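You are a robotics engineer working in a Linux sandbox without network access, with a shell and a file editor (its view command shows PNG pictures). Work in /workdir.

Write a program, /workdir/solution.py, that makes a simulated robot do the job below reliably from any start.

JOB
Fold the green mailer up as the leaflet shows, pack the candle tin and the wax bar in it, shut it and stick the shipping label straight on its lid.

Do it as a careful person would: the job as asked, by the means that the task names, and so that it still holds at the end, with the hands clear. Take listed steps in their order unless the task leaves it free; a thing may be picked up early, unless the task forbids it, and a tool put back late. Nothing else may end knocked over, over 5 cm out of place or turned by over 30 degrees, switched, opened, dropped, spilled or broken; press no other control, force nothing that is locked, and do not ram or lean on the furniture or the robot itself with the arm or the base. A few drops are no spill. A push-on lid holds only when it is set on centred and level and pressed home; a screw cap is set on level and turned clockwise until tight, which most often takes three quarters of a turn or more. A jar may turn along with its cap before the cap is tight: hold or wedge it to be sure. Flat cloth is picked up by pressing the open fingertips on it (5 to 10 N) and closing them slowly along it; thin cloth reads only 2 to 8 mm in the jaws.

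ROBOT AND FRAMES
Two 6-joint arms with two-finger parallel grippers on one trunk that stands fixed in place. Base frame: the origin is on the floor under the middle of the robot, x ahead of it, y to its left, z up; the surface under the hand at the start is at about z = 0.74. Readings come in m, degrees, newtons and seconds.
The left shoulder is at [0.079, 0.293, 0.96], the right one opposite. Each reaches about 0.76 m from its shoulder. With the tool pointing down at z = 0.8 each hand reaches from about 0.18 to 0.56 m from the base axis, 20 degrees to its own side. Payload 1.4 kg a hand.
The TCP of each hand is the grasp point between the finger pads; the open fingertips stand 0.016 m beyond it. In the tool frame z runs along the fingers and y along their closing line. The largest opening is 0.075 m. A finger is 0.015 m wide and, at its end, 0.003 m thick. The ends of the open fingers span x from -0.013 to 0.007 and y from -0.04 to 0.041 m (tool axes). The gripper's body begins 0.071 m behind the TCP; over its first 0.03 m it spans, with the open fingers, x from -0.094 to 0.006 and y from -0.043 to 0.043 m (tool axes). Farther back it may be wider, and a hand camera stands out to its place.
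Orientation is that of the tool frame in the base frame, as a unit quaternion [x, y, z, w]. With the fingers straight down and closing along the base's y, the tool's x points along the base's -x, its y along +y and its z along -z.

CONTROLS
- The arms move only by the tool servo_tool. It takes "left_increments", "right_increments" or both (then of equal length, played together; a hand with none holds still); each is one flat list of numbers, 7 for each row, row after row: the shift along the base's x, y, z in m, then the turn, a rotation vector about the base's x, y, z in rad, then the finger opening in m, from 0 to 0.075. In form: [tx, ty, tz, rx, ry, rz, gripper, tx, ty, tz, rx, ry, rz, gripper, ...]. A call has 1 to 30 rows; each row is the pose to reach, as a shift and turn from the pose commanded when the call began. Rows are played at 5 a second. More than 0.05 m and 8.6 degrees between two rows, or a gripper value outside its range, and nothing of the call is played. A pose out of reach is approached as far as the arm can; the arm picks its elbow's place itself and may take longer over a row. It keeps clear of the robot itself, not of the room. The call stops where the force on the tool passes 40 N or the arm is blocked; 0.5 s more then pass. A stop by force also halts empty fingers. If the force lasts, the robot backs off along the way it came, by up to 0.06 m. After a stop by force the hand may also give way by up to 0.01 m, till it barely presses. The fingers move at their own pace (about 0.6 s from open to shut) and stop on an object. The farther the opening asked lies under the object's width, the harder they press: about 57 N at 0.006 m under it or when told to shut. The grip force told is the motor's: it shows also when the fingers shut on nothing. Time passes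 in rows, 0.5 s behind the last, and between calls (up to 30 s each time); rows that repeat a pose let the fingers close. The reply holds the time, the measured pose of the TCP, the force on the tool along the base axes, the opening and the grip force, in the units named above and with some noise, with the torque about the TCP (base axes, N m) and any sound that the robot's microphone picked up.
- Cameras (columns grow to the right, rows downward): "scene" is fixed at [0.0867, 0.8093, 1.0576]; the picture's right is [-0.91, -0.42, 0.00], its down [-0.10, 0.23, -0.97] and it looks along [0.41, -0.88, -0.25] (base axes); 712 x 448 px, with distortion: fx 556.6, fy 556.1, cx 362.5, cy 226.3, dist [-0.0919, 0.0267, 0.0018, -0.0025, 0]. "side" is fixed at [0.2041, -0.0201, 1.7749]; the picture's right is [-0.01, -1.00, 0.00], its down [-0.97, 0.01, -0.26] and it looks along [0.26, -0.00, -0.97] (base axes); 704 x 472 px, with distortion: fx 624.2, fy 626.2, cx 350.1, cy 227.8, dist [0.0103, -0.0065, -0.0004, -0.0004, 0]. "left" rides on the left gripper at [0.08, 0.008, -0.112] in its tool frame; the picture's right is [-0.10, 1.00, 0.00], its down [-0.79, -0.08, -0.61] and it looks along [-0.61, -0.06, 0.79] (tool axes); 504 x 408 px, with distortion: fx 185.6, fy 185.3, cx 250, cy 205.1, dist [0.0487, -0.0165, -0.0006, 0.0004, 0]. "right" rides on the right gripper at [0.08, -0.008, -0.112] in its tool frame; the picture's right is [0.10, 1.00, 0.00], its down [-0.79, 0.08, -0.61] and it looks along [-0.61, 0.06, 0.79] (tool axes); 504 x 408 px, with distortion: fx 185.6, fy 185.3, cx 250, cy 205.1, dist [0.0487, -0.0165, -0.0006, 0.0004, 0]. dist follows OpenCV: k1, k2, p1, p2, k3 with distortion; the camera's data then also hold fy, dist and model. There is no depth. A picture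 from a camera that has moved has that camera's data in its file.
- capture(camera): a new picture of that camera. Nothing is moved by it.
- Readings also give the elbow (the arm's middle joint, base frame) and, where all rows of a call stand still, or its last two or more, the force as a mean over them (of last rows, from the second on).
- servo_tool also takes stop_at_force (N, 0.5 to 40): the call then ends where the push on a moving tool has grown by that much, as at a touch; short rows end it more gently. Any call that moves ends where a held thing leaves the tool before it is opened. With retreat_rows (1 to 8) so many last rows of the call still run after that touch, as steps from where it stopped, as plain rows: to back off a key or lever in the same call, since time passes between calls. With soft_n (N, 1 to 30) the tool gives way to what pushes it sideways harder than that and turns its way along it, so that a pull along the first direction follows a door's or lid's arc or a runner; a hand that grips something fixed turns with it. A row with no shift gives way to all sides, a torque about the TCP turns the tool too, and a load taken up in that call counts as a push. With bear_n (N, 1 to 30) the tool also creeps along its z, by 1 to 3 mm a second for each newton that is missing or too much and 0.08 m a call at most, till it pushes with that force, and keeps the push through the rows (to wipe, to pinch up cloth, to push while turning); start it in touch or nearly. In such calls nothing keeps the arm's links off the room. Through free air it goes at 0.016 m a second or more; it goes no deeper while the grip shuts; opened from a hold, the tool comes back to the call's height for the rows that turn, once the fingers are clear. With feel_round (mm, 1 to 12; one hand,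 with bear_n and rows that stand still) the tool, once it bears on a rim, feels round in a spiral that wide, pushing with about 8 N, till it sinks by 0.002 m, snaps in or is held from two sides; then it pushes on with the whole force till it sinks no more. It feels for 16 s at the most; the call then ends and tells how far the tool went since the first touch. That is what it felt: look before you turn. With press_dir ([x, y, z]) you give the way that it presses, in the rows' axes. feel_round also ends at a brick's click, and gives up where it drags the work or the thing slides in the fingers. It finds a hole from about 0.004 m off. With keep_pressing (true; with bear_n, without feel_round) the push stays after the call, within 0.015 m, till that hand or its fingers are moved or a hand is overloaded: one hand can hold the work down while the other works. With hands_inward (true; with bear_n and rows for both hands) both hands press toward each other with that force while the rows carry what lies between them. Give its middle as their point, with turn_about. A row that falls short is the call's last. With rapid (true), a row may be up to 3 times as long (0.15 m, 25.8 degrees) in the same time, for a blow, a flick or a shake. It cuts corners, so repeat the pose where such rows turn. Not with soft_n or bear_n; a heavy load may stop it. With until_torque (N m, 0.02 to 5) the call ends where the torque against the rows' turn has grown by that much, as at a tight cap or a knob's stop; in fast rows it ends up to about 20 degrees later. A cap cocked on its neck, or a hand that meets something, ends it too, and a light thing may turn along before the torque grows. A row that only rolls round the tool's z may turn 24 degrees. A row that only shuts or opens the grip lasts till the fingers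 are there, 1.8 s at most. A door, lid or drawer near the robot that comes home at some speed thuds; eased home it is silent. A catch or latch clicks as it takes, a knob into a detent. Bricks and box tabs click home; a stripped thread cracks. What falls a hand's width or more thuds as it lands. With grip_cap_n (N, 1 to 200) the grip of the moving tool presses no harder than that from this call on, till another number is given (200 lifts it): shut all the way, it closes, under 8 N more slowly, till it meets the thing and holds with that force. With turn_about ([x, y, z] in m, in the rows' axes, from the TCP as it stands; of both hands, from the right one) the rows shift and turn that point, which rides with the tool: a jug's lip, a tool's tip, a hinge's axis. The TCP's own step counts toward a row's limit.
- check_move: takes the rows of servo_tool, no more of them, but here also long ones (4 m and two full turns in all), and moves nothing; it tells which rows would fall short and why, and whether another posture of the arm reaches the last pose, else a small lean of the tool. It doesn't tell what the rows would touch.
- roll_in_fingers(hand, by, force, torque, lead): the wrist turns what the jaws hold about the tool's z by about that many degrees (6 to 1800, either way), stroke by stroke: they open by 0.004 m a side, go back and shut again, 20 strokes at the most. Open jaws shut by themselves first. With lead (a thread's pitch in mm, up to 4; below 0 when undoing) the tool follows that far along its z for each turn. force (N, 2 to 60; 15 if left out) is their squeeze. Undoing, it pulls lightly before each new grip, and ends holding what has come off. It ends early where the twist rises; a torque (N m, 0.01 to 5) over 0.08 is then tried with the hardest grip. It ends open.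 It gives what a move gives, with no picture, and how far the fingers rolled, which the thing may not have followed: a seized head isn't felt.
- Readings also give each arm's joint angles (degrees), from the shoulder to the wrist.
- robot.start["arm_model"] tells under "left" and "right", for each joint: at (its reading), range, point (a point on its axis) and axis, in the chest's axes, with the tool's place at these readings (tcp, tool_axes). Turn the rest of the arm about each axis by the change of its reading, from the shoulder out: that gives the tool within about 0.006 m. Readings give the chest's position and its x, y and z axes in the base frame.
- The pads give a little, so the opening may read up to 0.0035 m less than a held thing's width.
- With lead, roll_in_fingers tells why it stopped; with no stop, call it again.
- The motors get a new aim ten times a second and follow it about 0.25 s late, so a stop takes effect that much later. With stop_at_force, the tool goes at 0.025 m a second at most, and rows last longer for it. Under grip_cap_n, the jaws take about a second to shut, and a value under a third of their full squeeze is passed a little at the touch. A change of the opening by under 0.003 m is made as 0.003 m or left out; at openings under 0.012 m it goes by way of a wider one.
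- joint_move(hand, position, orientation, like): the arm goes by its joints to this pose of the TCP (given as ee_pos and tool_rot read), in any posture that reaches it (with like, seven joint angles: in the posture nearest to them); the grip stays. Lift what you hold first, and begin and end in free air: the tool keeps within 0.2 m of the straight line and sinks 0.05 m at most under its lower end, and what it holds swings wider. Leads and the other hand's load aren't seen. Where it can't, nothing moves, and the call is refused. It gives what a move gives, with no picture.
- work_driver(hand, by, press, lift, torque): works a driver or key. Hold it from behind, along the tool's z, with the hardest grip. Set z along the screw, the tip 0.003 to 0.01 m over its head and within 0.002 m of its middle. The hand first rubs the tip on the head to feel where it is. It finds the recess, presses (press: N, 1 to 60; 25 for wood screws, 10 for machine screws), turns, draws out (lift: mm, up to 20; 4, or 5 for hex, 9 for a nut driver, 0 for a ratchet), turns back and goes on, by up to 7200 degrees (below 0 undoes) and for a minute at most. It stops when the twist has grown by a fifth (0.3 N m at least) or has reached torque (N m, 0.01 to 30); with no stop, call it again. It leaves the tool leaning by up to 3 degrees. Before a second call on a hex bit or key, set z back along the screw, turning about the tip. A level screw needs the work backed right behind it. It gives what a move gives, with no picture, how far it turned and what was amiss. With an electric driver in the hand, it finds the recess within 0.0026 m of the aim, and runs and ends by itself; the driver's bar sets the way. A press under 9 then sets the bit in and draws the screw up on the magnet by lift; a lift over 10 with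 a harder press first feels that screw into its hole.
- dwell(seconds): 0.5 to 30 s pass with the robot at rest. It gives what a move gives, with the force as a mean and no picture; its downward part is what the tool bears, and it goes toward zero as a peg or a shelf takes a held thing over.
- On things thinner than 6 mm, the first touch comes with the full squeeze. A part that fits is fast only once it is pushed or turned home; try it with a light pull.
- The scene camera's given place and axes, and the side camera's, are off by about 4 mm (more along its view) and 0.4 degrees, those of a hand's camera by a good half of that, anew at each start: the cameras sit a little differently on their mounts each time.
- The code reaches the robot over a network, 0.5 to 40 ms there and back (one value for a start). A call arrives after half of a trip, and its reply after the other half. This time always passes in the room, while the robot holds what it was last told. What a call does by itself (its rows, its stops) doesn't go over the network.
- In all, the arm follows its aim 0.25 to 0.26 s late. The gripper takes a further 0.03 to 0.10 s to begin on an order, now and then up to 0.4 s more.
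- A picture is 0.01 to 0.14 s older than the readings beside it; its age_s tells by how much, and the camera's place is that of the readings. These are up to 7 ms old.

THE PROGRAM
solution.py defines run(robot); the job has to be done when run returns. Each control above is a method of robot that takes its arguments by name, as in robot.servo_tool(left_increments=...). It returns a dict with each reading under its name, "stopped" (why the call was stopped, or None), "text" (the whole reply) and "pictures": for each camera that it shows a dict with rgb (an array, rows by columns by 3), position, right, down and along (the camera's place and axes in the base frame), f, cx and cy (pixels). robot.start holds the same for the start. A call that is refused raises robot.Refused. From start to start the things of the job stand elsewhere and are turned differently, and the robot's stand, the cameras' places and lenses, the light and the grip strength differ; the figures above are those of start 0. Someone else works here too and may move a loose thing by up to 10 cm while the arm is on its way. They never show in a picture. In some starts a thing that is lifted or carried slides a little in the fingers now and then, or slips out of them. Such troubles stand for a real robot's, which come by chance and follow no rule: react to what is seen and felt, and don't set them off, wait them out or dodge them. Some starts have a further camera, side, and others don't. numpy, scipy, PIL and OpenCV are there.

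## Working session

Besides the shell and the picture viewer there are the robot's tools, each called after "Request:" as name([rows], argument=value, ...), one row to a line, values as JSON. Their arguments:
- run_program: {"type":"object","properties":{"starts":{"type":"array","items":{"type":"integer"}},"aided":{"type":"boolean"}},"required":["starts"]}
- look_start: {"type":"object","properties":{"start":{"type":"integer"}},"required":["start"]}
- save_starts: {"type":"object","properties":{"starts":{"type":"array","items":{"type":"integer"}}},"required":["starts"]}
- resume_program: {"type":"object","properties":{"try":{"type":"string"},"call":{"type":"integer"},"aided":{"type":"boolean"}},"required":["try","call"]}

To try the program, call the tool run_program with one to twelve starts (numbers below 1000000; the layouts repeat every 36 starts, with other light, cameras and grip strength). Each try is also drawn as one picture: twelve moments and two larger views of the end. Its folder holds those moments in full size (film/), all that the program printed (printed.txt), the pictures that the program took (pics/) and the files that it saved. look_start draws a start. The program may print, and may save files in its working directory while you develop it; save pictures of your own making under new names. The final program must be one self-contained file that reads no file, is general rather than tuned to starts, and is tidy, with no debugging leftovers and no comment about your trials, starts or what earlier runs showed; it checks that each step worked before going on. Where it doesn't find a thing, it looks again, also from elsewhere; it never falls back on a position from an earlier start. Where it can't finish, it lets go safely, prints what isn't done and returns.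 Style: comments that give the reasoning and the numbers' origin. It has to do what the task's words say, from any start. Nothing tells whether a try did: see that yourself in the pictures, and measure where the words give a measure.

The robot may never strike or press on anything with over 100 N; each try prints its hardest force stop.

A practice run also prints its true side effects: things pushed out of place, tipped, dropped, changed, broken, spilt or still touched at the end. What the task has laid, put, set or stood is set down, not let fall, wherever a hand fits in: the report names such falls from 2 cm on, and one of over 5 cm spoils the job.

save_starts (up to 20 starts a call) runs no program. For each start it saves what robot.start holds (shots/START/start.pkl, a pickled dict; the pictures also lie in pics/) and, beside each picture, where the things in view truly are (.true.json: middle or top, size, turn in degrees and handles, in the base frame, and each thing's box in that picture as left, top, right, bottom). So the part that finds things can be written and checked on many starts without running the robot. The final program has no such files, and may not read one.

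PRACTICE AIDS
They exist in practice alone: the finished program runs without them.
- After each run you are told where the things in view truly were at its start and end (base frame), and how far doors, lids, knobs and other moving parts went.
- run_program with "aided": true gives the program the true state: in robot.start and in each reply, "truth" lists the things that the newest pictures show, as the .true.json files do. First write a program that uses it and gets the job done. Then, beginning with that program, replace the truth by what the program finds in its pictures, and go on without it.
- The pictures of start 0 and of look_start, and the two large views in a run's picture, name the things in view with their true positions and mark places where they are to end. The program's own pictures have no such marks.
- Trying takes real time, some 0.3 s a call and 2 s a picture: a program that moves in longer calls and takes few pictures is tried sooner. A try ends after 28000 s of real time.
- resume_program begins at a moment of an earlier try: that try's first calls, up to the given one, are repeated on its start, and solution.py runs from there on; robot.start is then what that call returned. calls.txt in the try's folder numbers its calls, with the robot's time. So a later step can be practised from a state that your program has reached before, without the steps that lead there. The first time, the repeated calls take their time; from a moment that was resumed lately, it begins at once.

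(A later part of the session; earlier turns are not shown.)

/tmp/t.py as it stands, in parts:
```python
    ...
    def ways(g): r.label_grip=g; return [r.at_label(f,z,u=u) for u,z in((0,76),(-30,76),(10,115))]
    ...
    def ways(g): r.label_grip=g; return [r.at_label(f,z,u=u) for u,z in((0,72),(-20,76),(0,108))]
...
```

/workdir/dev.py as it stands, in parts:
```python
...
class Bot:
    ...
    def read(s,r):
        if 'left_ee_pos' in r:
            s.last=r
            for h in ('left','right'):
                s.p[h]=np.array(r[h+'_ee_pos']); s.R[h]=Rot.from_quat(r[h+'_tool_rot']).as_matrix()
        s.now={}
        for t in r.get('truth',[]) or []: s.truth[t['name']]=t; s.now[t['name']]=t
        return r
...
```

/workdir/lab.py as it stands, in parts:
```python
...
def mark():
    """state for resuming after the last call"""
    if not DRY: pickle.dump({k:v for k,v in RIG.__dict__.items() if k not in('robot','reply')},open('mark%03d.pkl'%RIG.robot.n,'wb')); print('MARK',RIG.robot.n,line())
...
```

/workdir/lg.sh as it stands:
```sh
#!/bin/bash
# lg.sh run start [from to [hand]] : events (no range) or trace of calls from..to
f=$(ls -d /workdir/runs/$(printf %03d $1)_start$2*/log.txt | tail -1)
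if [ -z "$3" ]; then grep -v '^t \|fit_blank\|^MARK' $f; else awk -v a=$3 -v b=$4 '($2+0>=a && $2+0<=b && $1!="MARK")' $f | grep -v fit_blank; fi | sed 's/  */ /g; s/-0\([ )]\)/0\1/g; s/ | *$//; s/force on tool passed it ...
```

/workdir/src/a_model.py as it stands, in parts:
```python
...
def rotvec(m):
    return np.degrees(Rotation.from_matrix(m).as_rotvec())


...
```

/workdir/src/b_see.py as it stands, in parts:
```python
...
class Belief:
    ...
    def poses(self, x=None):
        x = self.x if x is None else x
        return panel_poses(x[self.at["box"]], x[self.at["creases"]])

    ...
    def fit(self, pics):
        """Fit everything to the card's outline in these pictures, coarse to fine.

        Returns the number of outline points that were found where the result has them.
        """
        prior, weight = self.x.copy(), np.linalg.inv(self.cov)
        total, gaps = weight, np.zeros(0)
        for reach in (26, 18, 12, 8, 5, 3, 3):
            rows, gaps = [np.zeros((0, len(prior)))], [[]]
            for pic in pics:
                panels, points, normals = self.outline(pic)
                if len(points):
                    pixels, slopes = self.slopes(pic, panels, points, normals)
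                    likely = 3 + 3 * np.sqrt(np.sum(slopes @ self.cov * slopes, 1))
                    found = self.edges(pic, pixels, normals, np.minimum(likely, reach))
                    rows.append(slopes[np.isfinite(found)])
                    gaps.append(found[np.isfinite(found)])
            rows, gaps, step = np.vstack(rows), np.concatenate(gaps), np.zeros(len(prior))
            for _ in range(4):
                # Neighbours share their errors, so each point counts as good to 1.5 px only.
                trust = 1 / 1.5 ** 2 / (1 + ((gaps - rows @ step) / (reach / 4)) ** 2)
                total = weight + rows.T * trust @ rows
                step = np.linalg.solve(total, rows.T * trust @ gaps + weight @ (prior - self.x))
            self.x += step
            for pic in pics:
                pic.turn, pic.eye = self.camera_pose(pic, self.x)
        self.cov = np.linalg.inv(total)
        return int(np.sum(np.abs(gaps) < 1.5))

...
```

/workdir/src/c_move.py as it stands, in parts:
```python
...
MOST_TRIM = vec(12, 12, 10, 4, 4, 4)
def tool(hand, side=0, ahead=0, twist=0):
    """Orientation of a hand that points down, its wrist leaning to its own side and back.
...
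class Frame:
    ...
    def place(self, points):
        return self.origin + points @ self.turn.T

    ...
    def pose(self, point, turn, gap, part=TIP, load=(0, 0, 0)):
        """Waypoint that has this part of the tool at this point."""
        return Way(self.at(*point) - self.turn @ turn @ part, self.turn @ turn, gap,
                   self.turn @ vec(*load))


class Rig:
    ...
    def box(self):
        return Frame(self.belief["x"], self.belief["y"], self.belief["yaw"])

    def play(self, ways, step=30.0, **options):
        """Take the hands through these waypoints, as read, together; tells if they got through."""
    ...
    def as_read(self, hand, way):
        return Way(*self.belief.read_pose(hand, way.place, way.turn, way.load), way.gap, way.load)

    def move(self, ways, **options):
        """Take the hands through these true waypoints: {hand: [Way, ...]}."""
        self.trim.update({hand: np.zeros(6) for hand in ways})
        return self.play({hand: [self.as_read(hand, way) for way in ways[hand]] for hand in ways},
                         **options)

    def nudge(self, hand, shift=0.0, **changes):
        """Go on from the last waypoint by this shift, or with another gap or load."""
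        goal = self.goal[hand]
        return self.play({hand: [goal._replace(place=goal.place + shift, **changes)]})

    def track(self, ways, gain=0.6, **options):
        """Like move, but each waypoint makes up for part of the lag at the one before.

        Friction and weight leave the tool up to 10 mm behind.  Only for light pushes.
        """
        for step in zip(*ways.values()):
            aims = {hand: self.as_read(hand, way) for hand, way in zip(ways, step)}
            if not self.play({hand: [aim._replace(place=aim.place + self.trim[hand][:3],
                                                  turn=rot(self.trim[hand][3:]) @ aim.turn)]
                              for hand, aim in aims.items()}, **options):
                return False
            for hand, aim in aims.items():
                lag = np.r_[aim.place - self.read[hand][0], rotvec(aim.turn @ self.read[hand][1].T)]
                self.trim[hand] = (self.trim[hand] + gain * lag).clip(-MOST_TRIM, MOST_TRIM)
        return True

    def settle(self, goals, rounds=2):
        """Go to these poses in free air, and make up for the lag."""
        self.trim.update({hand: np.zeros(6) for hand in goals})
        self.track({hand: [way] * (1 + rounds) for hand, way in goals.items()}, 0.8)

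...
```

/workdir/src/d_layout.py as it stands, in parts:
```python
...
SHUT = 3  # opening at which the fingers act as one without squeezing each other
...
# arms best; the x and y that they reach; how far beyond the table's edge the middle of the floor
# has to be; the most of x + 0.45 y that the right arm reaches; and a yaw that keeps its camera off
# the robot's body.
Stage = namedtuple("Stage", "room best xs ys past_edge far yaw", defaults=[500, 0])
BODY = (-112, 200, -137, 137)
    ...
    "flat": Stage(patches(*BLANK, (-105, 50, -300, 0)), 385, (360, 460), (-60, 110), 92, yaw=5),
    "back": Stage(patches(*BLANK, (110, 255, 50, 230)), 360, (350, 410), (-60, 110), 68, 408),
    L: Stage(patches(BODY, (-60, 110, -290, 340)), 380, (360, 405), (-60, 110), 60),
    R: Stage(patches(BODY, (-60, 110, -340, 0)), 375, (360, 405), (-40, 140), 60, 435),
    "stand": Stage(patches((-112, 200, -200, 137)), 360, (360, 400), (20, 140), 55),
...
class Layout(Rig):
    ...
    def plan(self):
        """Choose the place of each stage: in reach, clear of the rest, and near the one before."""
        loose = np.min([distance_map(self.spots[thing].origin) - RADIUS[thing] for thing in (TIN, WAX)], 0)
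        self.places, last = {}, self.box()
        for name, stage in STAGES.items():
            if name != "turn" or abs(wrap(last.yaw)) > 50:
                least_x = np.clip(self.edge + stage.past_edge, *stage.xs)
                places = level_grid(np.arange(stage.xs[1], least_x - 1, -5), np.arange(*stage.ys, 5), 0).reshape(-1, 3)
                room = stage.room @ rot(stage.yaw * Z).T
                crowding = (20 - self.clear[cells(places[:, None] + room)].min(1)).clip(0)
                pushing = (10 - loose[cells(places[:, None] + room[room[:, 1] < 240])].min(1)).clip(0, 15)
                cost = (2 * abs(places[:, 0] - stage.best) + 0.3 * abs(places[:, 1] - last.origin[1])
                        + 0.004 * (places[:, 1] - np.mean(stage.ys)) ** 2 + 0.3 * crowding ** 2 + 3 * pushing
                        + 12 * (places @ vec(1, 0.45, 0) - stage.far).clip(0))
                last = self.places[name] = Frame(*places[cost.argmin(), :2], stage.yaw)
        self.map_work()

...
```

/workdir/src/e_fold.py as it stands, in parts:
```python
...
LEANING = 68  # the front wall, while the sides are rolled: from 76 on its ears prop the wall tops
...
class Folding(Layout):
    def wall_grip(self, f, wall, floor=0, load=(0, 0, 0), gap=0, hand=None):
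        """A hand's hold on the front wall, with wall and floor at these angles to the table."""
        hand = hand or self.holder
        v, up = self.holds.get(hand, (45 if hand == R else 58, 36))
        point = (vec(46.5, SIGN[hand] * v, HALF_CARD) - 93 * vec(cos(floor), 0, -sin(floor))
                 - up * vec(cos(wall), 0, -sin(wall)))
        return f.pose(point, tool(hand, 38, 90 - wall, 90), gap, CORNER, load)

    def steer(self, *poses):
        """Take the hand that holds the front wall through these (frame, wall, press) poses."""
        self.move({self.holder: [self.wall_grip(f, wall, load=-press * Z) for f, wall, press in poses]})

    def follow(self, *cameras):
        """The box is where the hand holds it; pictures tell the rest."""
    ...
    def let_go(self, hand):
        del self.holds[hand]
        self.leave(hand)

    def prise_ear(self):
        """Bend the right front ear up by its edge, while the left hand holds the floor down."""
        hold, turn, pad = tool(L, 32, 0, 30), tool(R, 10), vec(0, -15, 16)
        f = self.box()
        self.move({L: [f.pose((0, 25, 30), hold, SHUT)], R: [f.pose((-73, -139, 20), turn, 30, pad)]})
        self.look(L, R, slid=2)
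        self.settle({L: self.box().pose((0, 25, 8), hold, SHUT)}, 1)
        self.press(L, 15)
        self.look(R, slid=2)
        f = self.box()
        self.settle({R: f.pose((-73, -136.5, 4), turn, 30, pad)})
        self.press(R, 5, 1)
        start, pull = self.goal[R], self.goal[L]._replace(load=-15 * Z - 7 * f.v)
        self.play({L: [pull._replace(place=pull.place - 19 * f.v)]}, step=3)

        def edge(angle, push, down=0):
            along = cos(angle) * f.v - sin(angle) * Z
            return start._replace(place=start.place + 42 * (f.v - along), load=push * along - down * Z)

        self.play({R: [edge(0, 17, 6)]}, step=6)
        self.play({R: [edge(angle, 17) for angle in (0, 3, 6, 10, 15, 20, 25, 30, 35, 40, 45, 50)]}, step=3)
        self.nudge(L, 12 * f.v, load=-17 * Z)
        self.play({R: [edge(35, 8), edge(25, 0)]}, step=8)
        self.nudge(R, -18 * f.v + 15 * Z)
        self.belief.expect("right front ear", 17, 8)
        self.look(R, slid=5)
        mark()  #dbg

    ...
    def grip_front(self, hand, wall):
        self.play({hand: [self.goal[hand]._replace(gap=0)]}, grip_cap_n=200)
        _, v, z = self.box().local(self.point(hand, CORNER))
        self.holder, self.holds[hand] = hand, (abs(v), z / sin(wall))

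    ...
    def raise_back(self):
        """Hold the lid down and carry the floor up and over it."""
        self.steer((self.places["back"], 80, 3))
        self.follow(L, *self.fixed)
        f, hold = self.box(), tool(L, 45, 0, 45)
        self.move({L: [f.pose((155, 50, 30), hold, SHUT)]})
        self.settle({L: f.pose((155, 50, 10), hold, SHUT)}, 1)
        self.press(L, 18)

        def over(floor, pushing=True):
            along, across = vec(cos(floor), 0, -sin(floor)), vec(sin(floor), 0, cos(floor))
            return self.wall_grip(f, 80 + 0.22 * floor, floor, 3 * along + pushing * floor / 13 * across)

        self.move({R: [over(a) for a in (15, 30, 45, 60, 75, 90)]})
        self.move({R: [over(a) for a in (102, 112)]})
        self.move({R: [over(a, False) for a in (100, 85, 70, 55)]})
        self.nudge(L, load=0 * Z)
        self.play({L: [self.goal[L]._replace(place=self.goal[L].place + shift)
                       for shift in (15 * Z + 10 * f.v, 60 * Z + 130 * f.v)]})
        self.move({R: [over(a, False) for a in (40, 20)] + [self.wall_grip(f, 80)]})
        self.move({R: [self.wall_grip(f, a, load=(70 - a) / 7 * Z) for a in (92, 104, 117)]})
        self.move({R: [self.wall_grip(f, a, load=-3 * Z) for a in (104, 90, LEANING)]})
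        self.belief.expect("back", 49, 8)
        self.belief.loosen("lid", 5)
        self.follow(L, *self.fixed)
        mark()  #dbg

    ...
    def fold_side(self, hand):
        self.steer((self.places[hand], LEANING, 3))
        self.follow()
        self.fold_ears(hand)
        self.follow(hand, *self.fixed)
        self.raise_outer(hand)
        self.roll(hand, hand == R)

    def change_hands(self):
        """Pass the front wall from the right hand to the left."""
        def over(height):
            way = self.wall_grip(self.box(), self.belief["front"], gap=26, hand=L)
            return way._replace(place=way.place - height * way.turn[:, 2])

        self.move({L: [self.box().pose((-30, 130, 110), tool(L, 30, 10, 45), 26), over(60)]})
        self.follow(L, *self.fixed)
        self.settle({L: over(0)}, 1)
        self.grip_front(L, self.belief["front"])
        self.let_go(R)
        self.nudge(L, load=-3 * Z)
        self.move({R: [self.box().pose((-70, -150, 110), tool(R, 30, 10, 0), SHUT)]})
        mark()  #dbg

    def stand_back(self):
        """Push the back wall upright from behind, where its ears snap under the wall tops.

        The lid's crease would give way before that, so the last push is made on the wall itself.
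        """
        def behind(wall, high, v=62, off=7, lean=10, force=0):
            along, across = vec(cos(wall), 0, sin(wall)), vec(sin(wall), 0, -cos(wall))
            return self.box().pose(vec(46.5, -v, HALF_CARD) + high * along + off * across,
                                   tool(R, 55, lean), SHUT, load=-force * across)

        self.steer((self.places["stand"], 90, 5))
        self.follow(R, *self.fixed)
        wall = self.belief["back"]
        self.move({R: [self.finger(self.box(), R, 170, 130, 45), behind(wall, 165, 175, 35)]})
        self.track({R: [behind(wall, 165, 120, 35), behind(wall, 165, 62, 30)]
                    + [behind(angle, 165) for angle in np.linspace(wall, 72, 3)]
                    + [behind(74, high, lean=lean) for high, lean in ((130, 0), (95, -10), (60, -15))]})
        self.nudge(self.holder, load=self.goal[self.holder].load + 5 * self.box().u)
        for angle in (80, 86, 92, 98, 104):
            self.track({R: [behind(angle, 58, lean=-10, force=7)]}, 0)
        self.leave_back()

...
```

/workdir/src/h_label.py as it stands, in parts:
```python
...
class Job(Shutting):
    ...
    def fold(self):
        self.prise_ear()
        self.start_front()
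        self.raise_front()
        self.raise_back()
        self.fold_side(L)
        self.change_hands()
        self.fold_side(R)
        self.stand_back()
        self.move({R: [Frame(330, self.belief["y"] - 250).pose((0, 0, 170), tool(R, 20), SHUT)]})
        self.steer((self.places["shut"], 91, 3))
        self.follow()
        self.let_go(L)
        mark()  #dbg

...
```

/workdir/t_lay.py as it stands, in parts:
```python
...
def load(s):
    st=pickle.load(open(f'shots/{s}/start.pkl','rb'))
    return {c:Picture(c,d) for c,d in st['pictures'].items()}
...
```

View /workdir/v/a.png

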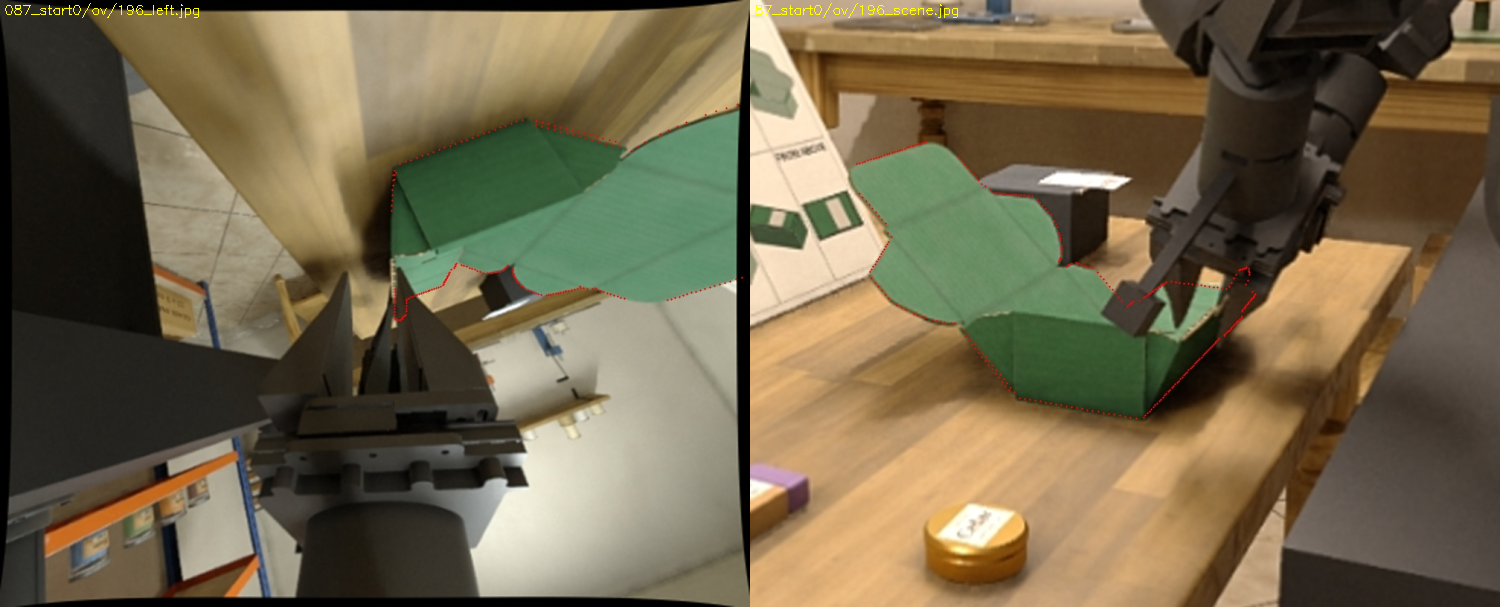

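```bash
cd /workdir; ./lg.sh 87 35 | tail -19;  ./lg.sh 87 9 | tail -14
```

```text
 see 117 prise_ear:45 421 err(-1 2 0 0 0 0) 
 see 126 prise_ear:48 199 err(-2 2 0 0 0 0) 
 see 145 prise_ear:65 224 err(-2 2 0 0 0 0) 
 see 158 take_front:99 428 err(-2 3 0 0 0 0) 
 see 169 follow:34 669 err(-1 3 0 0 0 0) 
 see 173 follow:34 577 err(-2 4 1 0 0 0) 
 EXTRA 174 raise_back:129 {'left hand out of reach, approached as far as the arm can': "row 5 (row 5: the arm can't take that pose from this posture; 
 EXTRA 176 raise_back:130 {'left hand out of reach, approached as far as the arm can': 'row 1 (row 1: the arm is stretched; short by 0.011 m and 2.0 d
 EXTRA 187 raise_back:138 {'right hand out of reach, approached as far as the arm can': 'row 2 (row 2: joint 4 at its end (1 is at the shoulder); shor
 see 196 follow:34 411 lid=5/1 Lout=-0/-6 Rfe=21/42 Rout=-0/13 err(4 3 -19 0 0 -2) 
 see 201 follow:34 547 B=21/14 Lout=-0/-6 Rfe=21/42 Rbe=0/11 Rout=-0/12 err(2 -2 -12 9 -2 0) 
 see 217 follow:34 495 B=24/14 Lfe=71/24? Lout=-0/-7 Rfe=21/41 Rout=-0/12 err(2 -4 -11 6 -1 -1) 
 see 232 follow:34 624 Lfe=69/24? Rfe=21/41 Rout=0/11 err(0 -4 0 -1 0 0) 
 EXTRA 276 latch:227 {'heard': 'click'}
 see 283 follow:34 548 Rfe=21/41 Rbe=0/8 Rout=0/7 err(0 -4 1 -1 0 0) 
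 see 295 follow:34 160 Lbe=89/0 Rfe=22/41 Rbe=0/8 Rout=0/7 err(2 47 -18 -3 1 1) 
 see 311 follow:34 84 Rfe=68/42? Rbe=0/8 Rwing=0/10 Rout=0/7 err(-39 2 -18 1 1 15) 
 see 326 follow:34 82 Rfe=68/42? Rbe=68/5? Rwing=0/10 Rout=0/7 err(-38 -6 -17 -1 0 11) 
TROUBLE the right tab did not click
 saw 10 can 1.67 (449 357 0) err(-1 -5 0)
 saw 10 wax 1.82 (709 394 67) err(0 0 0)
 saw 10 lab 4.58 (624 -272 -5) err(4 1 1)
plan edge 348 tu(440 25)20 fl(440 25)60 ba(410 -5)68 le(405 -5)56 ri(405 10)56 st(400 40)48 sh(450 25)96
 saw 12 wax 0.50 (715 400 66) err(6 6 -1)
 saw 28 wax 0.47 (548 407 0) err(7 5 -1)
 see 327 prise_ear:45 435 err(0 2 0 0 0 0) 
 see 334 prise_ear:48 227 err(0 3 1 0 0 0) 
 see 353 prise_ear:65 234 err(0 1 1 0 0 1) 
 see 366 take_front:99 439 err(0 3 1 0 0 0) 
TROUBLE the front wall stayed down
```

```bash
cd /workdir; ./lg.sh 87 9 327 366 | cut -c1-130;  ./lg.sh 87 35 126 200 | grep -v 'prise_ear:5[0-9].*[^|]$' | grep '|\|EXTRA' | cut -c1-140; grep plan runs/087_start35/log.txt
```

```text
 see 327 prise_ear:45 435 err(0 2 0 0 0 0) 
328 prise_ear:46 L(-2 30 10)~(2 -3 -2)F(1 1 2)g4
329 prise_ear:46 L(0 28 8)~(2 -3 -1)F(-5 3 4)g4
330 prise_ear:47 L(0 29 7)~(1 -2 -2)F(-3 3 3)g4
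331 prise_ear:47 L(0 29 7)~(2 -2 -4)F(-1 2 5)g4
332 prise_ear:47 L(-1 28 7)~(2 -2 -5)F(0 3 8)g4
333 prise_ear:47 L(-1 27 8)~(2 -2 4)F(2 3 24)g3
 see 334 prise_ear:48 227 err(0 3 1 0 0 0) 
335 prise_ear:50 l(-1 27 7)~(2 -2 4)F(2 4 23)g3 R(-75 -121 9)~(1 2 -2)F(-2 -2 1)g30
336 prise_ear:50 l(-1 27 8)~(2 -2 4)F(3 4 23)g3 R(-73 -117 6)~(1 0 -1)F(-1 -1 2)g30
337 prise_ear:50 l(-1 27 8)~(2 -2 4)F(3 4 24)g3 R(-72 -118 6)~(-1 -1 -1)F(0 0 2)g30
338 prise_ear:51 l(-2 27 7)~(3 -2 5)F(2 4 24)g3 R(-72 -118 6)~(-1 0 -2)F(0 0 1)g30
339 prise_ear:51 l(-2 27 7)~(3 -2 5)F(3 3 24)g3 R(-75 -118 4)~(2 0 -1)F(1 1 0)g30
340 prise_ear:51 l(-2 27 7)~(3 -2 5)F(3 4 23)g3 R(-74 -118 3)~(1 -1 -1)F(0 0 0)g30
341 prise_ear:51 l(-2 27 7)~(3 -2 5)F(4 4 24)g3 R(-73 -118 3)~(1 0 -2)F(-3 -1 3)g30
342 prise_ear:51 l(-2 27 7)~(3 -2 5)F(3 4 24)g3 R(-73 -117 2)~(1 -1 -2)F(0 0 2)g30
343 prise_ear:51 l(-2 27 7)~(3 -2 5)F(2 5 22)g3 R(-73 -118 1)~(1 0 -2)F(-3 -2 3)g30
344 prise_ear:51 l(-2 27 7)~(3 -2 5)F(3 4 23)g3 R(-73 -118 1)~(1 -1 -3)F(-3 -2 5)g30
345 prise_ear:51 l(-2 27 7)~(3 -2 5)F(3 4 24)g3 R(-73 -118 1)~(1 0 -4)F(-3 -1 7)g30
346 prise_ear:51 l(-2 27 7)~(3 -2 5)F(3 4 23)g3 R(-73 -118 2)~(0 1 0)F(0 0 9)g30
347 prise_ear:53 L(-3 25 6)~(4 -11 3)F(2 16 29)g4 r(-73 -114 2)~(0 1 0)F(0 -1 9)g30 | (441 19 0 0 1)
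348 prise_ear:59 l(-3 26 6)~(4 -11 3)F(2 16 29)g4 R(-76 -117 1)~(1 -5 -1)F(5 -13 7)g31
349 prise_ear:60 l(-3 25 6)~(4 -11 3)F(3 15 29)g4 R(-73 -111 23)~(2 5 11)F(-2 -11 2)g31 | Rfe=28
350 prise_ear:61 L(-2 26 7)~(4 -5 5)F(2 5 27)g3 r(-74 -111 23)~(2 5 11)F(5 -7 2)g31
351 prise_ear:62 l(-2 26 7)~(4 -5 5)F(3 4 26)g3 R(-72 -112 17)~(1 1 2)F(4 1 -2)g30 | Rfe=10
352 prise_ear:63 l(-2 26 7)~(4 -5 5)F(2 5 27)g3 R(-67 -129 31)~(-2 0 3)F(4 1 -1)g30
 see 353 prise_ear:65 234 err(0 1 1 0 0 1) 
354 start_front:77 l(-2 26 7)~(4 -5 5)F(1 5 26)g3 R(-80 -136 11)~(3 3 3)F(0 0 1)g24
355 start_front:77 l(-2 26 7)~(4 -5 5)F(2 5 26)g3 R(-76 -132 16)~(1 1 1)F(-2 0 2)g24
356 start_front:77 l(-2 26 7)~(4 -5 5)F(3 5 26)g3 R(-76 -132 15)~(0 0 0)F(-3 0 1)g24
357 start_front:78 l(-2 26 7)~(4 -5 5)F(2 5 25)g3 R(-80 -115 8)~(4 20 8)F(0 -24 15)g25 | Rfe=2
358 start_front:79 l(-3 26 7)~(4 -7 6)F(2 7 28)g3 R(-79 -124 2)~(7 16 10)F(-6 -10 4)g6 | (440 22 0 0 -2)
359 start_front:80 l(-3 25 7)~(4 -8 6)F(2 7 28)g3 R(-74 -110 12)~(1 3 2)F(-3 0 1)g0 | Rfe=7
360 start_front:81 l(-3 25 7)~(4 -8 6)F(2 7 28)g3 R(-38 -103 39)~(-14 -5 -6)F(-5 -1 1)g0
361 start_front:82 l(-3 25 7)~(4 -8 6)F(3 7 28)g3 R(-72 -105 28)~(3 -4 -6)F(4 0 -2)g0
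362 start_front:83 l(-3 25 7)~(4 -8 6)F(2 6 28)g3 R(-70 -105 27)~(2 -4 -5)F(-2 0 0)g20
363 start_front:84 l(-3 25 7)~(4 -8 6)F(2 8 28)g3 R(-61 -130 48)~(-2 -4 -3)F(2 0 -2)g20
364 take_front:98 l(-3 25 7)~(4 -8 6)F(2 8 27)g3 R(-84 -59 48)~(4 0 1)F(-2 -2 1)g70
 see 366 take_front:99 439 err(0 3 1 0 0 0) 
141 prise_ear:60 l(-4 22 5)~(5 -12 3)F(3 16 29)g4 R(-73 -113 22)~(0 5 11)F(0 -9 1)g31 | Rfe=28
143 prise_ear:62 l(-3 23 6)~(4 -5 5)F(0 7 26)g3 R(-73 -112 19)~(1 -1 -2)F(0 0 2)g30 | Rfe=10
149 start_front:78 l(-3 23 6)~(4 -5 5)F(1 6 26)g3 R(-83 -97 14)~(3 4 3)F(2 -2 -3)g24 | Rfe=36
150 start_front:79 l(-3 23 6)~(4 -5 5)F(1 7 26)g3 R(-81 -102 12)~(1 2 2)F(-4 0 2)g6 | Rfe=43 F=2
151 start_front:80 l(-3 23 6)~(4 -5 5)F(1 6 26)g3 R(-81 -102 12)~(1 2 2)F(3 2 1)g2 | Rfe=46
152 start_front:81 l(-4 23 6)~(2 -3 5)F(2 6 26)g3 R(-66 -102 30)~(-1 5 2)F(-11 -3 -4)g2 | F=40 (444 -33 0 0 6)
153 start_front:82 l(-3 22 6)~(3 -3 5)F(2 6 24)g3 R(-75 -100 22)~(-3 1 -1)F(3 -2 0)g2 | F=24
154 start_front:83 l(-3 22 6)~(3 -3 5)F(2 6 24)g3 R(-76 -99 23)~(-2 0 -1)F(2 -1 0)g20 | Rfe=36 F=18
155 start_front:84 l(-3 22 6)~(3 -3 5)F(2 5 24)g3 R(-71 -120 46)~(-4 -2 1)F(0 0 -2)g20 | Rfe=22 F=16
161 take_front:108 l(-3 24 6)~(2 -3 5)F(3 5 24)g3 R(-46 -22 51)~(-5 2 -6)F(-2 -2 3)g14 | F=90
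162 take_front:109 l(-3 23 6)~(3 -3 5)F(3 5 24)g3 R(-54 -34 41)~(-2 -2 0)F(2 1 -1)g4 | F=79
170 steer:21 R(-58 -31 42)~(-6 0 1)F(2 -1 4)g2 | F=77 (420 -20 0 0 2)
 EXTRA 174 raise_back:129 {'left hand out of reach, approached as far as the arm can': "row 5 (row 5: the arm can't take that pose from this
 EXTRA 176 raise_back:130 {'left hand out of reach, approached as far as the arm can': 'row 1 (row 1: the arm is stretched; short by 0.011 m
186 raise_back:137 l(53 34 9)~(34 10 7)F(1 2 21)g2 R(13 -34 136)~(-16 0 -1)F(-6 -2 0)g2 | F=-7 B=99 lid=5 Lout=-17 Ltop=-4 (476 -19 50 104 1
 EXTRA 187 raise_back:138 {'right hand out of reach, approached as far as the arm can': 'row 2 (row 2: joint 4 at its end (1 is at the shoul
187 raise_back:138 l(43 35 9)~(34 10 7)F(1 3 22)g2 R(22 -36 126)~(3 3 1)F(-6 0 3)g2 | F=-15 B=109 lid=8 Lout=-21 (486 -19 50 117 1)
188 raise_back:139 l(90 35 9)~(34 10 7)F(1 4 22)g2 R(-28 -33 124)~(3 -1 -5)F(4 2 -2)g2 | F=32 B=51 lid=5 Lout=-7 Ltop=-1 (439 -20 44 56 1)
189 raise_back:140 L(93 40 10)~(29 9 -4)F(4 -3 -2)g4 r(-28 -33 125)~(2 -2 -6)F(0 0 -2)g2 | B=56 lid=0
190 raise_back:141 L(98 61 77)~(26 27 -10)F(2 -10 -3)g3 r(-40 -69 144)~(-9 -31 -22)F(1 9 2)g3 | F=36 B=32 lid=4 Rout=5 Rtop=12 (448 54 96 51
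191 raise_back:143 R(-66 -58 82)~(-14 -38 -37)F(2 7 5)g2 | F=52 B=14 lid=-3 Rout=15 Rtop=5 (423 60 60 28 19)
192 raise_back:144 R(-51 -57 59)~(-24 -43 -17)F(-2 10 17)g8 | F=91 Rfe=85 B=-2 lid=2 Rout=32 Rtop=1 (443 61 50 32 22)
193 raise_back:145 R(-64 -46 50)~(6 -7 -10)F(0 3 5)g2 | F=64 Rfe=42 Rout=13 B=14 (409 6 20 13 8)
197 steer:21 R(-67 -46 49)~(3 -3 -9)F(3 1 2)g2 | (402 3 16 10 7)
198 fold_ears:164 L(-92 150 73)~(30 7 -4)F(3 1 -1)g4 r(-67 -45 49)~(3 -3 -9)F(3 2 2)g2 | Rbe=11
plan edge 348 fl(440 -15)51 ba(410 -15)131 le(405 -15)52 ri(405 10)45 st(400 40)160 sh(450 25)208
```

```bash
cd /workdir
python3 - <<'E'
def sub(p,*pairs):
    s=open(p).read()
    for a,b in zip(pairs[::2],pairs[1::2]):
        assert s.count(a)==1,(p,a,s.count(a)); s=s.replace(a,b)
    open(p,'w').write(s)
open('/workdir/sub.py','w').write('''def sub(p,*pairs):
    p='/workdir/src/'+p if '/' not in p and p[1]=='_' else p
    s=open(p).read()
    for a,b in zip(pairs[::2],pairs[1::2]):
        assert s.count(a)==1,(p,a,s.count(a)); s=s.replace(a,b)
    open(p,'w').write(s)
def cut(p,a,b,new):
    p='/workdir/src/'+p; s=open(p).read(); assert s.count(a)==1,(a,s.count(a)); i=s.index(a); j=s.index(b,i+1) if b else len(s)
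    open(p,'w').write(s[:i]+new+s[j:])
''')
E
python3 - <<'E'
from sub import *
cut('c_move.py','    def move(self','    def nudge','''    def lag(self, hand, aim):
        return np.r_[aim.place - self.read[hand][0], rotvec(aim.turn @ self.read[hand][1].T)]

    def move(self, ways, **options):
        """Take the hands through these true waypoints: {hand: [Way, ...]}."""
        through = self.play({hand: [self.as_read(hand, way) for way in ways[hand]] for hand in ways}, **options)
        for hand in ways:
            free = hand not in self.holds and not self.goal[hand].load.any()
            self.trim[hand] = (0.7 * free * self.lag(hand, self.goal[hand])).clip(-MOST_TRIM, MOST_TRIM)
        return through

''')
sub('c_move.py','''                lag = np.r_[aim.place - self.read[hand][0], rotvec(aim.turn @ self.read[hand][1].T)]
                self.trim[hand] = (self.trim[hand] + gain * lag).clip''','''                self.trim[hand] = (self.trim[hand] + gain * self.lag(hand, aim)).clip''',
'''        self.trim.update({hand: np.zeros(6) for hand in goals})
        self.track(''','''        return self.track(''')
sub('d_layout.py','''the most of x + 0.45 y that the right arm reaches; and a yaw that keeps its camera off
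# the robot's body.''','''the farthest place that both arms reach, where that matters; and a yaw that keeps the
# right hand's camera off the robot's body.''','defaults=[500, 0]','defaults=[(600, 0), 0]','(350, 410), (-60, 110), 68, 408)','(350, 400), (-60, 110), 56, (400, 18))','60, 435)','60, (417, -40))',
'12 * (places @ vec(1, 0.45, 0) - stage.far).clip(0))','12 * (places[:, 0] - stage.far[0] + 0.42 * abs(places[:, 1] - stage.far[1])).clip(0))')
sub('e_fold.py','''        self.move({self.holder: [self.wall_grip(f, wall, load=-press * Z) for f, wall, press in poses]})
''','''        way = self.wall_grip(f, wall, load=-press * Z)
        self.move({self.holder: [way]})
        self.nudge(self.holder, 0.8 * self.lag(self.holder, self.goal[self.holder])[:3] * vec(1, 1, 0))
''','''    def steer(self, *poses):
        """Take the hand that holds the front wall through these (frame, wall, press) poses."""''','''    def steer(self, f, wall, press=3):
        """Slide the box to this frame by its front wall, and make up for the lag."""''',
'self.steer((self.places["back"], 80, 3))','self.steer(self.places["back"], 80)','self.steer((self.places[hand], LEANING, 3))','self.steer(self.places[hand], LEANING)','self.steer((self.places["stand"], 90, 5))','self.steer(self.places["stand"], 90, 5)',
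'''        self.nudge(L, 12 * f.v, load=-17 * Z)
''','''        for _ in range(4):
            if self.read[R][0][2] - start.place[2] < 29:  # 45 degrees, which leaves about 20
                self.nudge(R, 4 * Z)
        self.nudge(L, 12 * f.v, load=-17 * Z)
''','for a in (102, 112)]','for a in (100, 109)]')
sub('h_label.py','self.steer((self.places["shut"], 91, 3))','self.steer(self.places["shut"], 91)')
cut('e_fold.py','    def change_hands','    def stand_back','''    def seize_front(self, hand):
        """Take hold of the raised front wall from above."""
        def over(height, gap=40):
            way = self.wall_grip(self.box(), self.belief["front"], gap=gap, hand=hand)
            return way._replace(place=way.place - height * way.turn[:, 2])

        self.move({hand: [self.box().pose((-30, SIGN[hand] * 130, 110), tool(hand, 30, 10, 45), 26), over(65)]})
        self.follow(hand, *self.fixed)
        self.track({hand: [over(55), over(30), over(8), over(0, 20)]})
        self.grip_front(hand, self.belief["front"])

    def change_hands(self):
        """Pass the front wall from the right hand to the left."""
        self.seize_front(L)
        self.let_go(R)
        self.nudge(L, load=-3 * Z)
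        self.move({R: [self.box().pose((-70, -150, 110), tool(R, 30, 10, 0), SHUT)]})
        mark()  #dbg

''')
E
grep -n "^MARK" runs/087_start0/log.txt runs/087_start9/log.txt | tr '\n' ' '; ./lg.sh 87 9 | grep -c . ; grep -c 'slide\|stroke' runs/087_start9/log.txt;  grep 'fit_blank' runs/087_start9/log.txt | awk '{print $2}' | uniq | tr '\n' ' '; grep '^t.*stroke.*|.*(' runs/087_start9/log.txt | sed 's/^t \([0-9]*\).*| /\1/' | tr '\n' ' ' | cut -c1-2500
```

```text
runs/087_start0/log.txt:13:MARK 10 lay_out:312 runs/087_start0/log.txt:41:MARK 39 job:6 runs/087_start0/log.txt:66:MARK 64 prise_ear:66 runs/087_start0/log.txt:79:MARK 77 take_front:100 runs/087_start0/log.txt:90:MARK 89 raise_front:122 runs/087_start0/log.txt:109:MARK 111 raise_back:149 runs/087_start0/log.txt:139:MARK 144 fold_ears:170 runs/087_start0/log.txt:158:MARK 164 roll:196 runs/087_start0/log.txt:190:MARK 192 latch:237 runs/087_start0/log.txt:201:MARK 203 change_hands:260 runs/087_start0/log.txt:231:MARK 236 fold_ears:170 runs/087_start0/log.txt:252:MARK 258 roll:196 runs/087_start9/log.txt:31:MARK 28 lay_out:312 runs/087_start9/log.txt:310:MARK 324 job:6 runs/087_start9/log.txt:339:MARK 353 prise_ear:66 runs/087_start9/log.txt:352:MARK 366 take_front:100 11
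224
5 10 33 61 66 94 99 130 135 164 169 200 205 232 237 264 269 295 300 324 49(514 -45 -0 0 -164) 50(514 -31 -0 0 -164) 51(514 -18 -0 0 -164) 52(513 -6 -0 0 -163) 53(512 6 0 0 -163) 54(512 18 -0 0 -163) 81(513 28 -0 0 -154) 82(512 33 -0 0 -149) 83(509 38 -0 0 -143) 84(505 43 0 0 -138) 85(502 48 0 0 -134) 86(499 52 -0 0 -129) 87(496 56 -0 0 -124) 117(494 56 0 0 -121) 118(492 58 0 0 -116) 119(490 60 0 0 -112) wax(-336 -81) 120(487 62 0 0 -108) wax(-340 -54) 121(485 64 0 0 -103) wax(-342 -21) 122(482 64 0 0 -100) can(-288 -83) wax(-343 -1) 123(479 64 0 0 -96) can(-293 -60) wax(-343 26) 151(480 66 0 0 -93) can(-294 -45) wax(-339 43) 152(476 66 0 0 -87) can(-297 -10) wax(-332 82) 153(472 66 0 0 -83) can(-296 14) 154(468 65 0 0 -80) can(-296 34) 155(465 64 0 0 -76) can(-293 58) 156(461 62 0 0 -72) can(-289 82) 157(459 60 0 0 -68) 187(457 57 0 0 -60) 188(454 56 0 0 -54) 189(449 54 0 0 -47) 190(448 52 0 0 -43) 191(445 49 0 0 -38) 192(442 46 0 0 -33) 193(441 43 0 0 -28) 222(442 38 0 0 -22) 223(441 35 -0 0 -19) 224(439 32 -0 0 -14) 225(437 29 0 0 -10) 256(440 27 -0 0 -6) 257(440 26 -0 0 -2) 318(441 25 -0 0 1) 
```

Request:
run_program(starts=[0,35,4], aided=true)

```text
start 0: the program ran to its end; ended at 274 s after 302 calls; force stops 10, the hardest at 59 N; side effects: sp mailer front is still touched; sp mailer right front ear is still touched; sp mailer right side is still touched; sp mailer right inner is still touched; picture: runs/088_start0/film.png
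truly, at the start (base frame, m): green mailer middle [0.432, -0.019, 0.741], turned -91.0 degrees; candle tin middle [0.351, 0.291, 0.75], turned -88.0 degrees; green mailer inside top [0.436, -0.02, 0.743], turned -91.0 degrees; wax bar middle [0.488, 0.309, 0.749], turned -94.0 degrees; shipping label middle [0.538, -0.319, 0.815], turned -87.0 degrees; green mailer right front ear middle [0.354, -0.128, 0.741], turned to -0.0 degrees (shut 90.0, open 0.0); green mailer front wall middle [0.354, -0.018, 0.741], turned to 0.0 degrees (shut 90.0, open 0.0); green mailer left inner wall middle [0.435, 0.174, 0.741], turned to -0.0 degrees (shut 90.0, open 0.0); green mailer left front ear middle [0.358, 0.092, 0.741], turned to -0.0 degrees (shut 90.0, open 0.0); green mailer left wall top middle [0.435, 0.14, 0.741], turned to -0.0 degrees (shut 90.0, open 0.0); green mailer left outer wall middle [0.434, 0.106, 0.741], turned to -0.0 degrees (shut 90.0, open 0.0); green mailer right outer wall middle [0.43, -0.144, 0.741], turned to -0.0 degrees (shut 90.0, open 0.0); green mailer right wall top middle [0.43, -0.179, 0.741], turned to -0.0 degrees (shut 90.0, open 0.0); green mailer right inner wall middle [0.429, -0.213, 0.741], turned to -0.0 degrees (shut 90.0, open 0.0); green mailer left back ear middle [0.51, 0.089, 0.741], turned to 0.0 degrees (shut 90.0, open 0.0); green mailer right back ear middle [0.507, -0.131, 0.741], turned to 0.0 degrees (shut 90.0, open 0.0)
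truly, at the end (base frame, m): green mailer middle [0.413, 0.026, 0.743], turned -84.0 degrees; candle tin middle [0.351, 0.291, 0.75], turned -88.0 degrees; green mailer inside top [0.417, 0.027, 0.744], turned -84.0 degrees; wax bar middle [0.488, 0.309, 0.749], turned -94.0 degrees; shipping label middle [0.538, -0.319, 0.815], turned -87.0 degrees; green mailer left front ear middle [0.373, 0.113, 0.774], turned to 89.3 degrees (shut 90.0, open 0.0); green mailer right front ear middle [0.382, -0.051, 0.773], turned to 141.1 degrees (shut 90.0, open 0.0); green mailer right wall top middle [0.42, -0.058, 0.806], turned to 83.2 degrees (shut 90.0, open 0.0); green mailer right inner wall middle [0.417, -0.025, 0.804], turned to 6.4 degrees (shut 90.0, open 0.0); green mailer left inner wall middle [0.403, 0.112, 0.776], turned to 98.4 degrees (shut 90.0, open 0.0); green mailer left wall top middle [0.402, 0.116, 0.806], turned to 80.8 degrees (shut 90.0, open 0.0); green mailer left outer wall middle [0.402, 0.119, 0.774], turned to 89.5 degrees (shut 90.0, open 0.0); green mailer front wall middle [0.362, 0.021, 0.772], turned to 83.3 degrees (shut 90.0, open 0.0); green mailer right outer wall middle [0.421, -0.064, 0.774], turned to 94.1 degrees (shut 90.0, open 0.0); green mailer right back ear middle [0.474, -0.056, 0.779], turned to 95.4 degrees (shut 90.0, open 0.0); green mailer left back ear middle [0.455, 0.122, 0.779], turned to 89.1 degrees (shut 90.0, open 0.0)
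truly, parts that move: green mailer right front ear turns from 90 (shut) to 0 (open) degrees: -0 at the start, -0 to 150.8 on the way, 141.1 at the end; green mailer front wall turns from 90 (shut) to 0 (open) degrees: 0 at the start, -25.1 to 112.7 on the way, 83.3 at the end; green mailer left inner wall turns from 90 (shut) to 0 (open) degrees: -0 at the start, -0 to 106 on the way, 98.4 at the end; green mailer left front ear turns from 90 (shut) to 0 (open) degrees: -0 at the start, -0 to 153.3 on the way, 89.3 at the end; green mailer left wall top turns from 90 (shut) to 0 (open) degrees: -0 at the start, -0 to 101.6 on the way, 80.8 at the end; green mailer left outer wall turns from 90 (shut) to 0 (open) degrees: -0 at the start, -0 to 90.4 on the way, 89.5 at the end; green mailer right outer wall turns from 90 (shut) to 0 (open) degrees: -0 at the start, -7.2 to 94.3 on the way, 94.1 at the end; green mailer right wall top turns from 90 (shut) to 0 (open) degrees: -0 at the start, -1 to 84.6 on the way, 83.2 at the end

start 35: the program ran to its end; ended at 623 s after 674 calls; force stops 0; side effects: none; picture: runs/088_start35/film.png
truly, at the start (base frame, m): green mailer middle [0.426, -0.141, 0.741], turned -95.0 degrees; candle tin middle [0.451, 0.144, 0.75], turned 176.0 degrees; green mailer inside top [0.43, -0.141, 0.743], turned -95.0 degrees; wax bar middle [0.645, 0.107, 0.749], turned -23.0 degrees; shipping label middle [0.602, -0.388, 0.815], turned -101.0 degrees; green mailer right front ear middle [0.341, -0.245, 0.741], turned to -0.0 degrees (shut 90.0, open 0.0); green mailer front wall middle [0.349, -0.135, 0.741], turned to -0.0 degrees (shut 90.0, open 0.0); green mailer right outer wall middle [0.416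, -0.266, 0.741], turned to -0.0 degrees (shut 90.0, open 0.0); green mailer right wall top middle [0.413, -0.3, 0.741], turned to -0.0 degrees (shut 90.0, open 0.0); green mailer right inner wall middle [0.41, -0.334, 0.741], turned to -0.0 degrees (shut 90.0, open 0.0); green mailer right back ear middle [0.493, -0.257, 0.741], turned to 0.0 degrees (shut 90.0, open 0.0); green mailer back wall middle [0.504, -0.148, 0.741], turned to -0.0 degrees (shut 90.0, open 0.0); green mailer left front ear middle [0.359, -0.025, 0.741], turned to -0.0 degrees (shut 90.0, open 0.0); green mailer left outer wall middle [0.437, -0.017, 0.741], turned to -0.0 degrees (shut 90.0, open 0.0); green mailer right lid wing middle [0.571, -0.258, 0.741], turned to 0.0 degrees (shut 90.0, open 0.0); folded teal t-shirt middle [0.542, 0.535, 0.771], turned -89.0 degrees
truly, at the end (base frame, m): green mailer middle [0.404, 0.053, 0.741], turned -123.0 degrees; candle tin middle [0.4, 0.017, 0.753], turned 139.0 degrees; green mailer inside top [0.407, 0.051, 0.743], turned -123.0 degrees; wax bar middle [0.427, 0.078, 0.752], turned -33.0 degrees; shipping label middle [0.398, -0.015, 0.817], turned -112.0 degrees; green mailer right lid wing middle [0.355, -0.014, 0.811], turned to 88.7 degrees (shut 90.0, open 0.0); green mailer right wall top middle [0.355, -0.023, 0.805], turned to 80.0 degrees (shut 90.0, open 0.0); green mailer lid middle [0.411, 0.048, 0.83], turned to 53.9 degrees (shut 90.0, open 0.0); green mailer back wall middle [0.442, 0.028, 0.773], turned to 91.2 degrees (shut 90.0, open 0.0); green mailer right inner wall middle [0.357, -0.02, 0.775], turned to 99.2 degrees (shut 90.0, open 0.0); green mailer right outer wall middle [0.353, -0.025, 0.773], turned to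 89.6 degrees (shut 90.0, open 0.0); green mailer right front ear middle [0.333, -0.009, 0.771], turned to 89.4 degrees (shut 90.0, open 0.0); green mailer tuck flap middle [0.361, 0.081, 0.872], turned to -0.9 degrees (shut 90.0, open 0.0); green mailer left lid wing middle [0.444, 0.124, 0.811], turned to 91.4 degrees (shut 90.0, open 0.0); green mailer left wall top middle [0.453, 0.129, 0.804], turned to 94.3 degrees (shut 90.0, open 0.0); green mailer left inner wall middle [0.451, 0.125, 0.773], turned to 85.0 degrees (shut 90.0, open 0.0)
truly, parts that move: green mailer right front ear turns from 90 (shut) to 0 (open) degrees: -0 at the start, -0 to 156.7 on the way, 89.4 at the end; green mailer front wall turns from 90 (shut) to 0 (open) degrees: -0 at the start, -28.1 to 112.1 on the way, 90.5 at the end; green mailer right outer wall turns from 90 (shut) to 0 (open) degrees: -0 at the start, -7.3 to 92.5 on the way, 89.6 at the end; green mailer right wall top turns from 90 (shut) to 0 (open) degrees: -0 at the start, -0 to 98.4 on the way, 80 at the end; green mailer right inner wall turns from 90 (shut) to 0 (open) degrees: -0 at the start, -0 to 111.6 on the way, 99.2 at the end; green mailer right back ear turns from 90 (shut) to 0 (open) degrees: 0 at the start, 0 to 128.7 on the way, 89.4 at the end; green mailer back wall turns from 90 (shut) to 0 (open) degrees: -0 at the start, -0 to 112.3 on the way, 91.2 at the end; green mailer left front ear turns from 90 (shut) to 0 (open) degrees: -0 at the start, -0 to 162.8 on the way, 89.4 at the end

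start 4: the program ran to its end; ended at 305 s after 333 calls; force stops 10, the hardest at 58 N; side effects: sp mailer front is still touched; sp mailer right side is still touched; sp mailer right inner is still touched; picture: runs/088_start4/film.png
truly, at the start (base frame, m): green mailer middle [0.385, -0.056, 0.741], turned -77.0 degrees; candle tin middle [0.568, 0.266, 0.75], turned -43.0 degrees; green mailer inside top [0.389, -0.055, 0.743], turned -77.0 degrees; wax bar middle [0.467, 0.167, 0.749], turned -134.0 degrees; shipping label middle [0.548, -0.305, 0.815], turned -124.0 degrees; green mailer left inner wall middle [0.34, 0.132, 0.741], turned to -0.0 degrees (shut 90.0, open 0.0); green mailer left wall top middle [0.348, 0.099, 0.741], turned to -0.0 degrees (shut 90.0, open 0.0); green mailer right outer wall middle [0.414, -0.178, 0.741], turned to -0.0 degrees (shut 90.0, open 0.0); green mailer right front ear middle [0.336, -0.181, 0.741], turned to -0.0 degrees (shut 90.0, open 0.0); green mailer right wall top middle [0.422, -0.212, 0.741], turned to -0.0 degrees (shut 90.0, open 0.0); green mailer left outer wall middle [0.356, 0.065, 0.741], turned to -0.0 degrees (shut 90.0, open 0.0); green mailer right inner wall middle [0.43, -0.245, 0.741], turned to -0.0 degrees (shut 90.0, open 0.0); green mailer left front ear middle [0.285, 0.033, 0.741], turned to -0.0 degrees (shut 90.0, open 0.0); green mailer right back ear middle [0.485, -0.146, 0.741], turned to 0.0 degrees (shut 90.0, open 0.0); green mailer left back ear middle [0.434, 0.069, 0.741], turned to 0.0 degrees (shut 90.0, open 0.0); green mailer front wall middle [0.309, -0.075, 0.741], turned to -0.0 degrees (shut 90.0, open 0.0)
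truly, at the end (base frame, m): green mailer middle [0.43, 0.071, 0.742], turned -82.0 degrees; candle tin middle [0.568, 0.266, 0.75], turned -43.0 degrees; green mailer inside top [0.434, 0.072, 0.744], turned -82.0 degrees; wax bar middle [0.464, 0.322, 0.749], turned 180.0 degrees; shipping label middle [0.548, -0.305, 0.815], turned -124.0 degrees; green mailer left front ear middle [0.388, 0.156, 0.773], turned to 89.3 degrees (shut 90.0, open 0.0); green mailer right front ear middle [0.41, -0.013, 0.773], turned to 118.5 degrees (shut 90.0, open 0.0); green mailer right wall top middle [0.442, -0.016, 0.805], turned to 82.9 degrees (shut 90.0, open 0.0); green mailer right inner wall middle [0.437, 0.018, 0.805], turned to 6.6 degrees (shut 90.0, open 0.0); green mailer left wall top middle [0.417, 0.16, 0.806], turned to 81.0 degrees (shut 90.0, open 0.0); green mailer left inner wall middle [0.417, 0.157, 0.775], turned to 98.3 degrees (shut 90.0, open 0.0); green mailer left outer wall middle [0.416, 0.164, 0.774], turned to 89.5 degrees (shut 90.0, open 0.0); green mailer front wall middle [0.381, 0.064, 0.773], turned to 84.8 degrees (shut 90.0, open 0.0); green mailer right outer wall middle [0.443, -0.02, 0.774], turned to 92.0 degrees (shut 90.0, open 0.0); green mailer left back ear middle [0.47, 0.168, 0.778], turned to 89.1 degrees (shut 90.0, open 0.0); green mailer right back ear middle [0.495, -0.009, 0.778], turned to 92.4 degrees (shut 90.0, open 0.0)
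truly, parts that move: green mailer left inner wall turns from 90 (shut) to 0 (open) degrees: -0 at the start, -0 to 109.8 on the way, 98.3 at the end; green mailer left wall top turns from 90 (shut) to 0 (open) degrees: -0 at the start, -0 to 101.2 on the way, 81 at the end; green mailer right outer wall turns from 90 (shut) to 0 (open) degrees: -0 at the start, -7.7 to 93.6 on the way, 92 at the end; green mailer right front ear turns from 90 (shut) to 0 (open) degrees: -0 at the start, -0 to 151.4 on the way, 118.5 at the end; green mailer right wall top turns from 90 (shut) to 0 (open) degrees: -0 at the start, -0 to 83.1 on the way, 82.9 at the end; green mailer left outer wall turns from 90 (shut) to 0 (open) degrees: -0 at the start, -0 to 90.4 on the way, 89.5 at the end; green mailer right inner wall turns from 90 (shut) to 0 (open) degrees: -0 at the start, -0 to 14.7 on the way, 6.6 at the end; green mailer left front ear turns from 90 (shut) to 0 (open) degrees: -0 at the start, -0 to 147.1 on the way, 89.3 at the end
```

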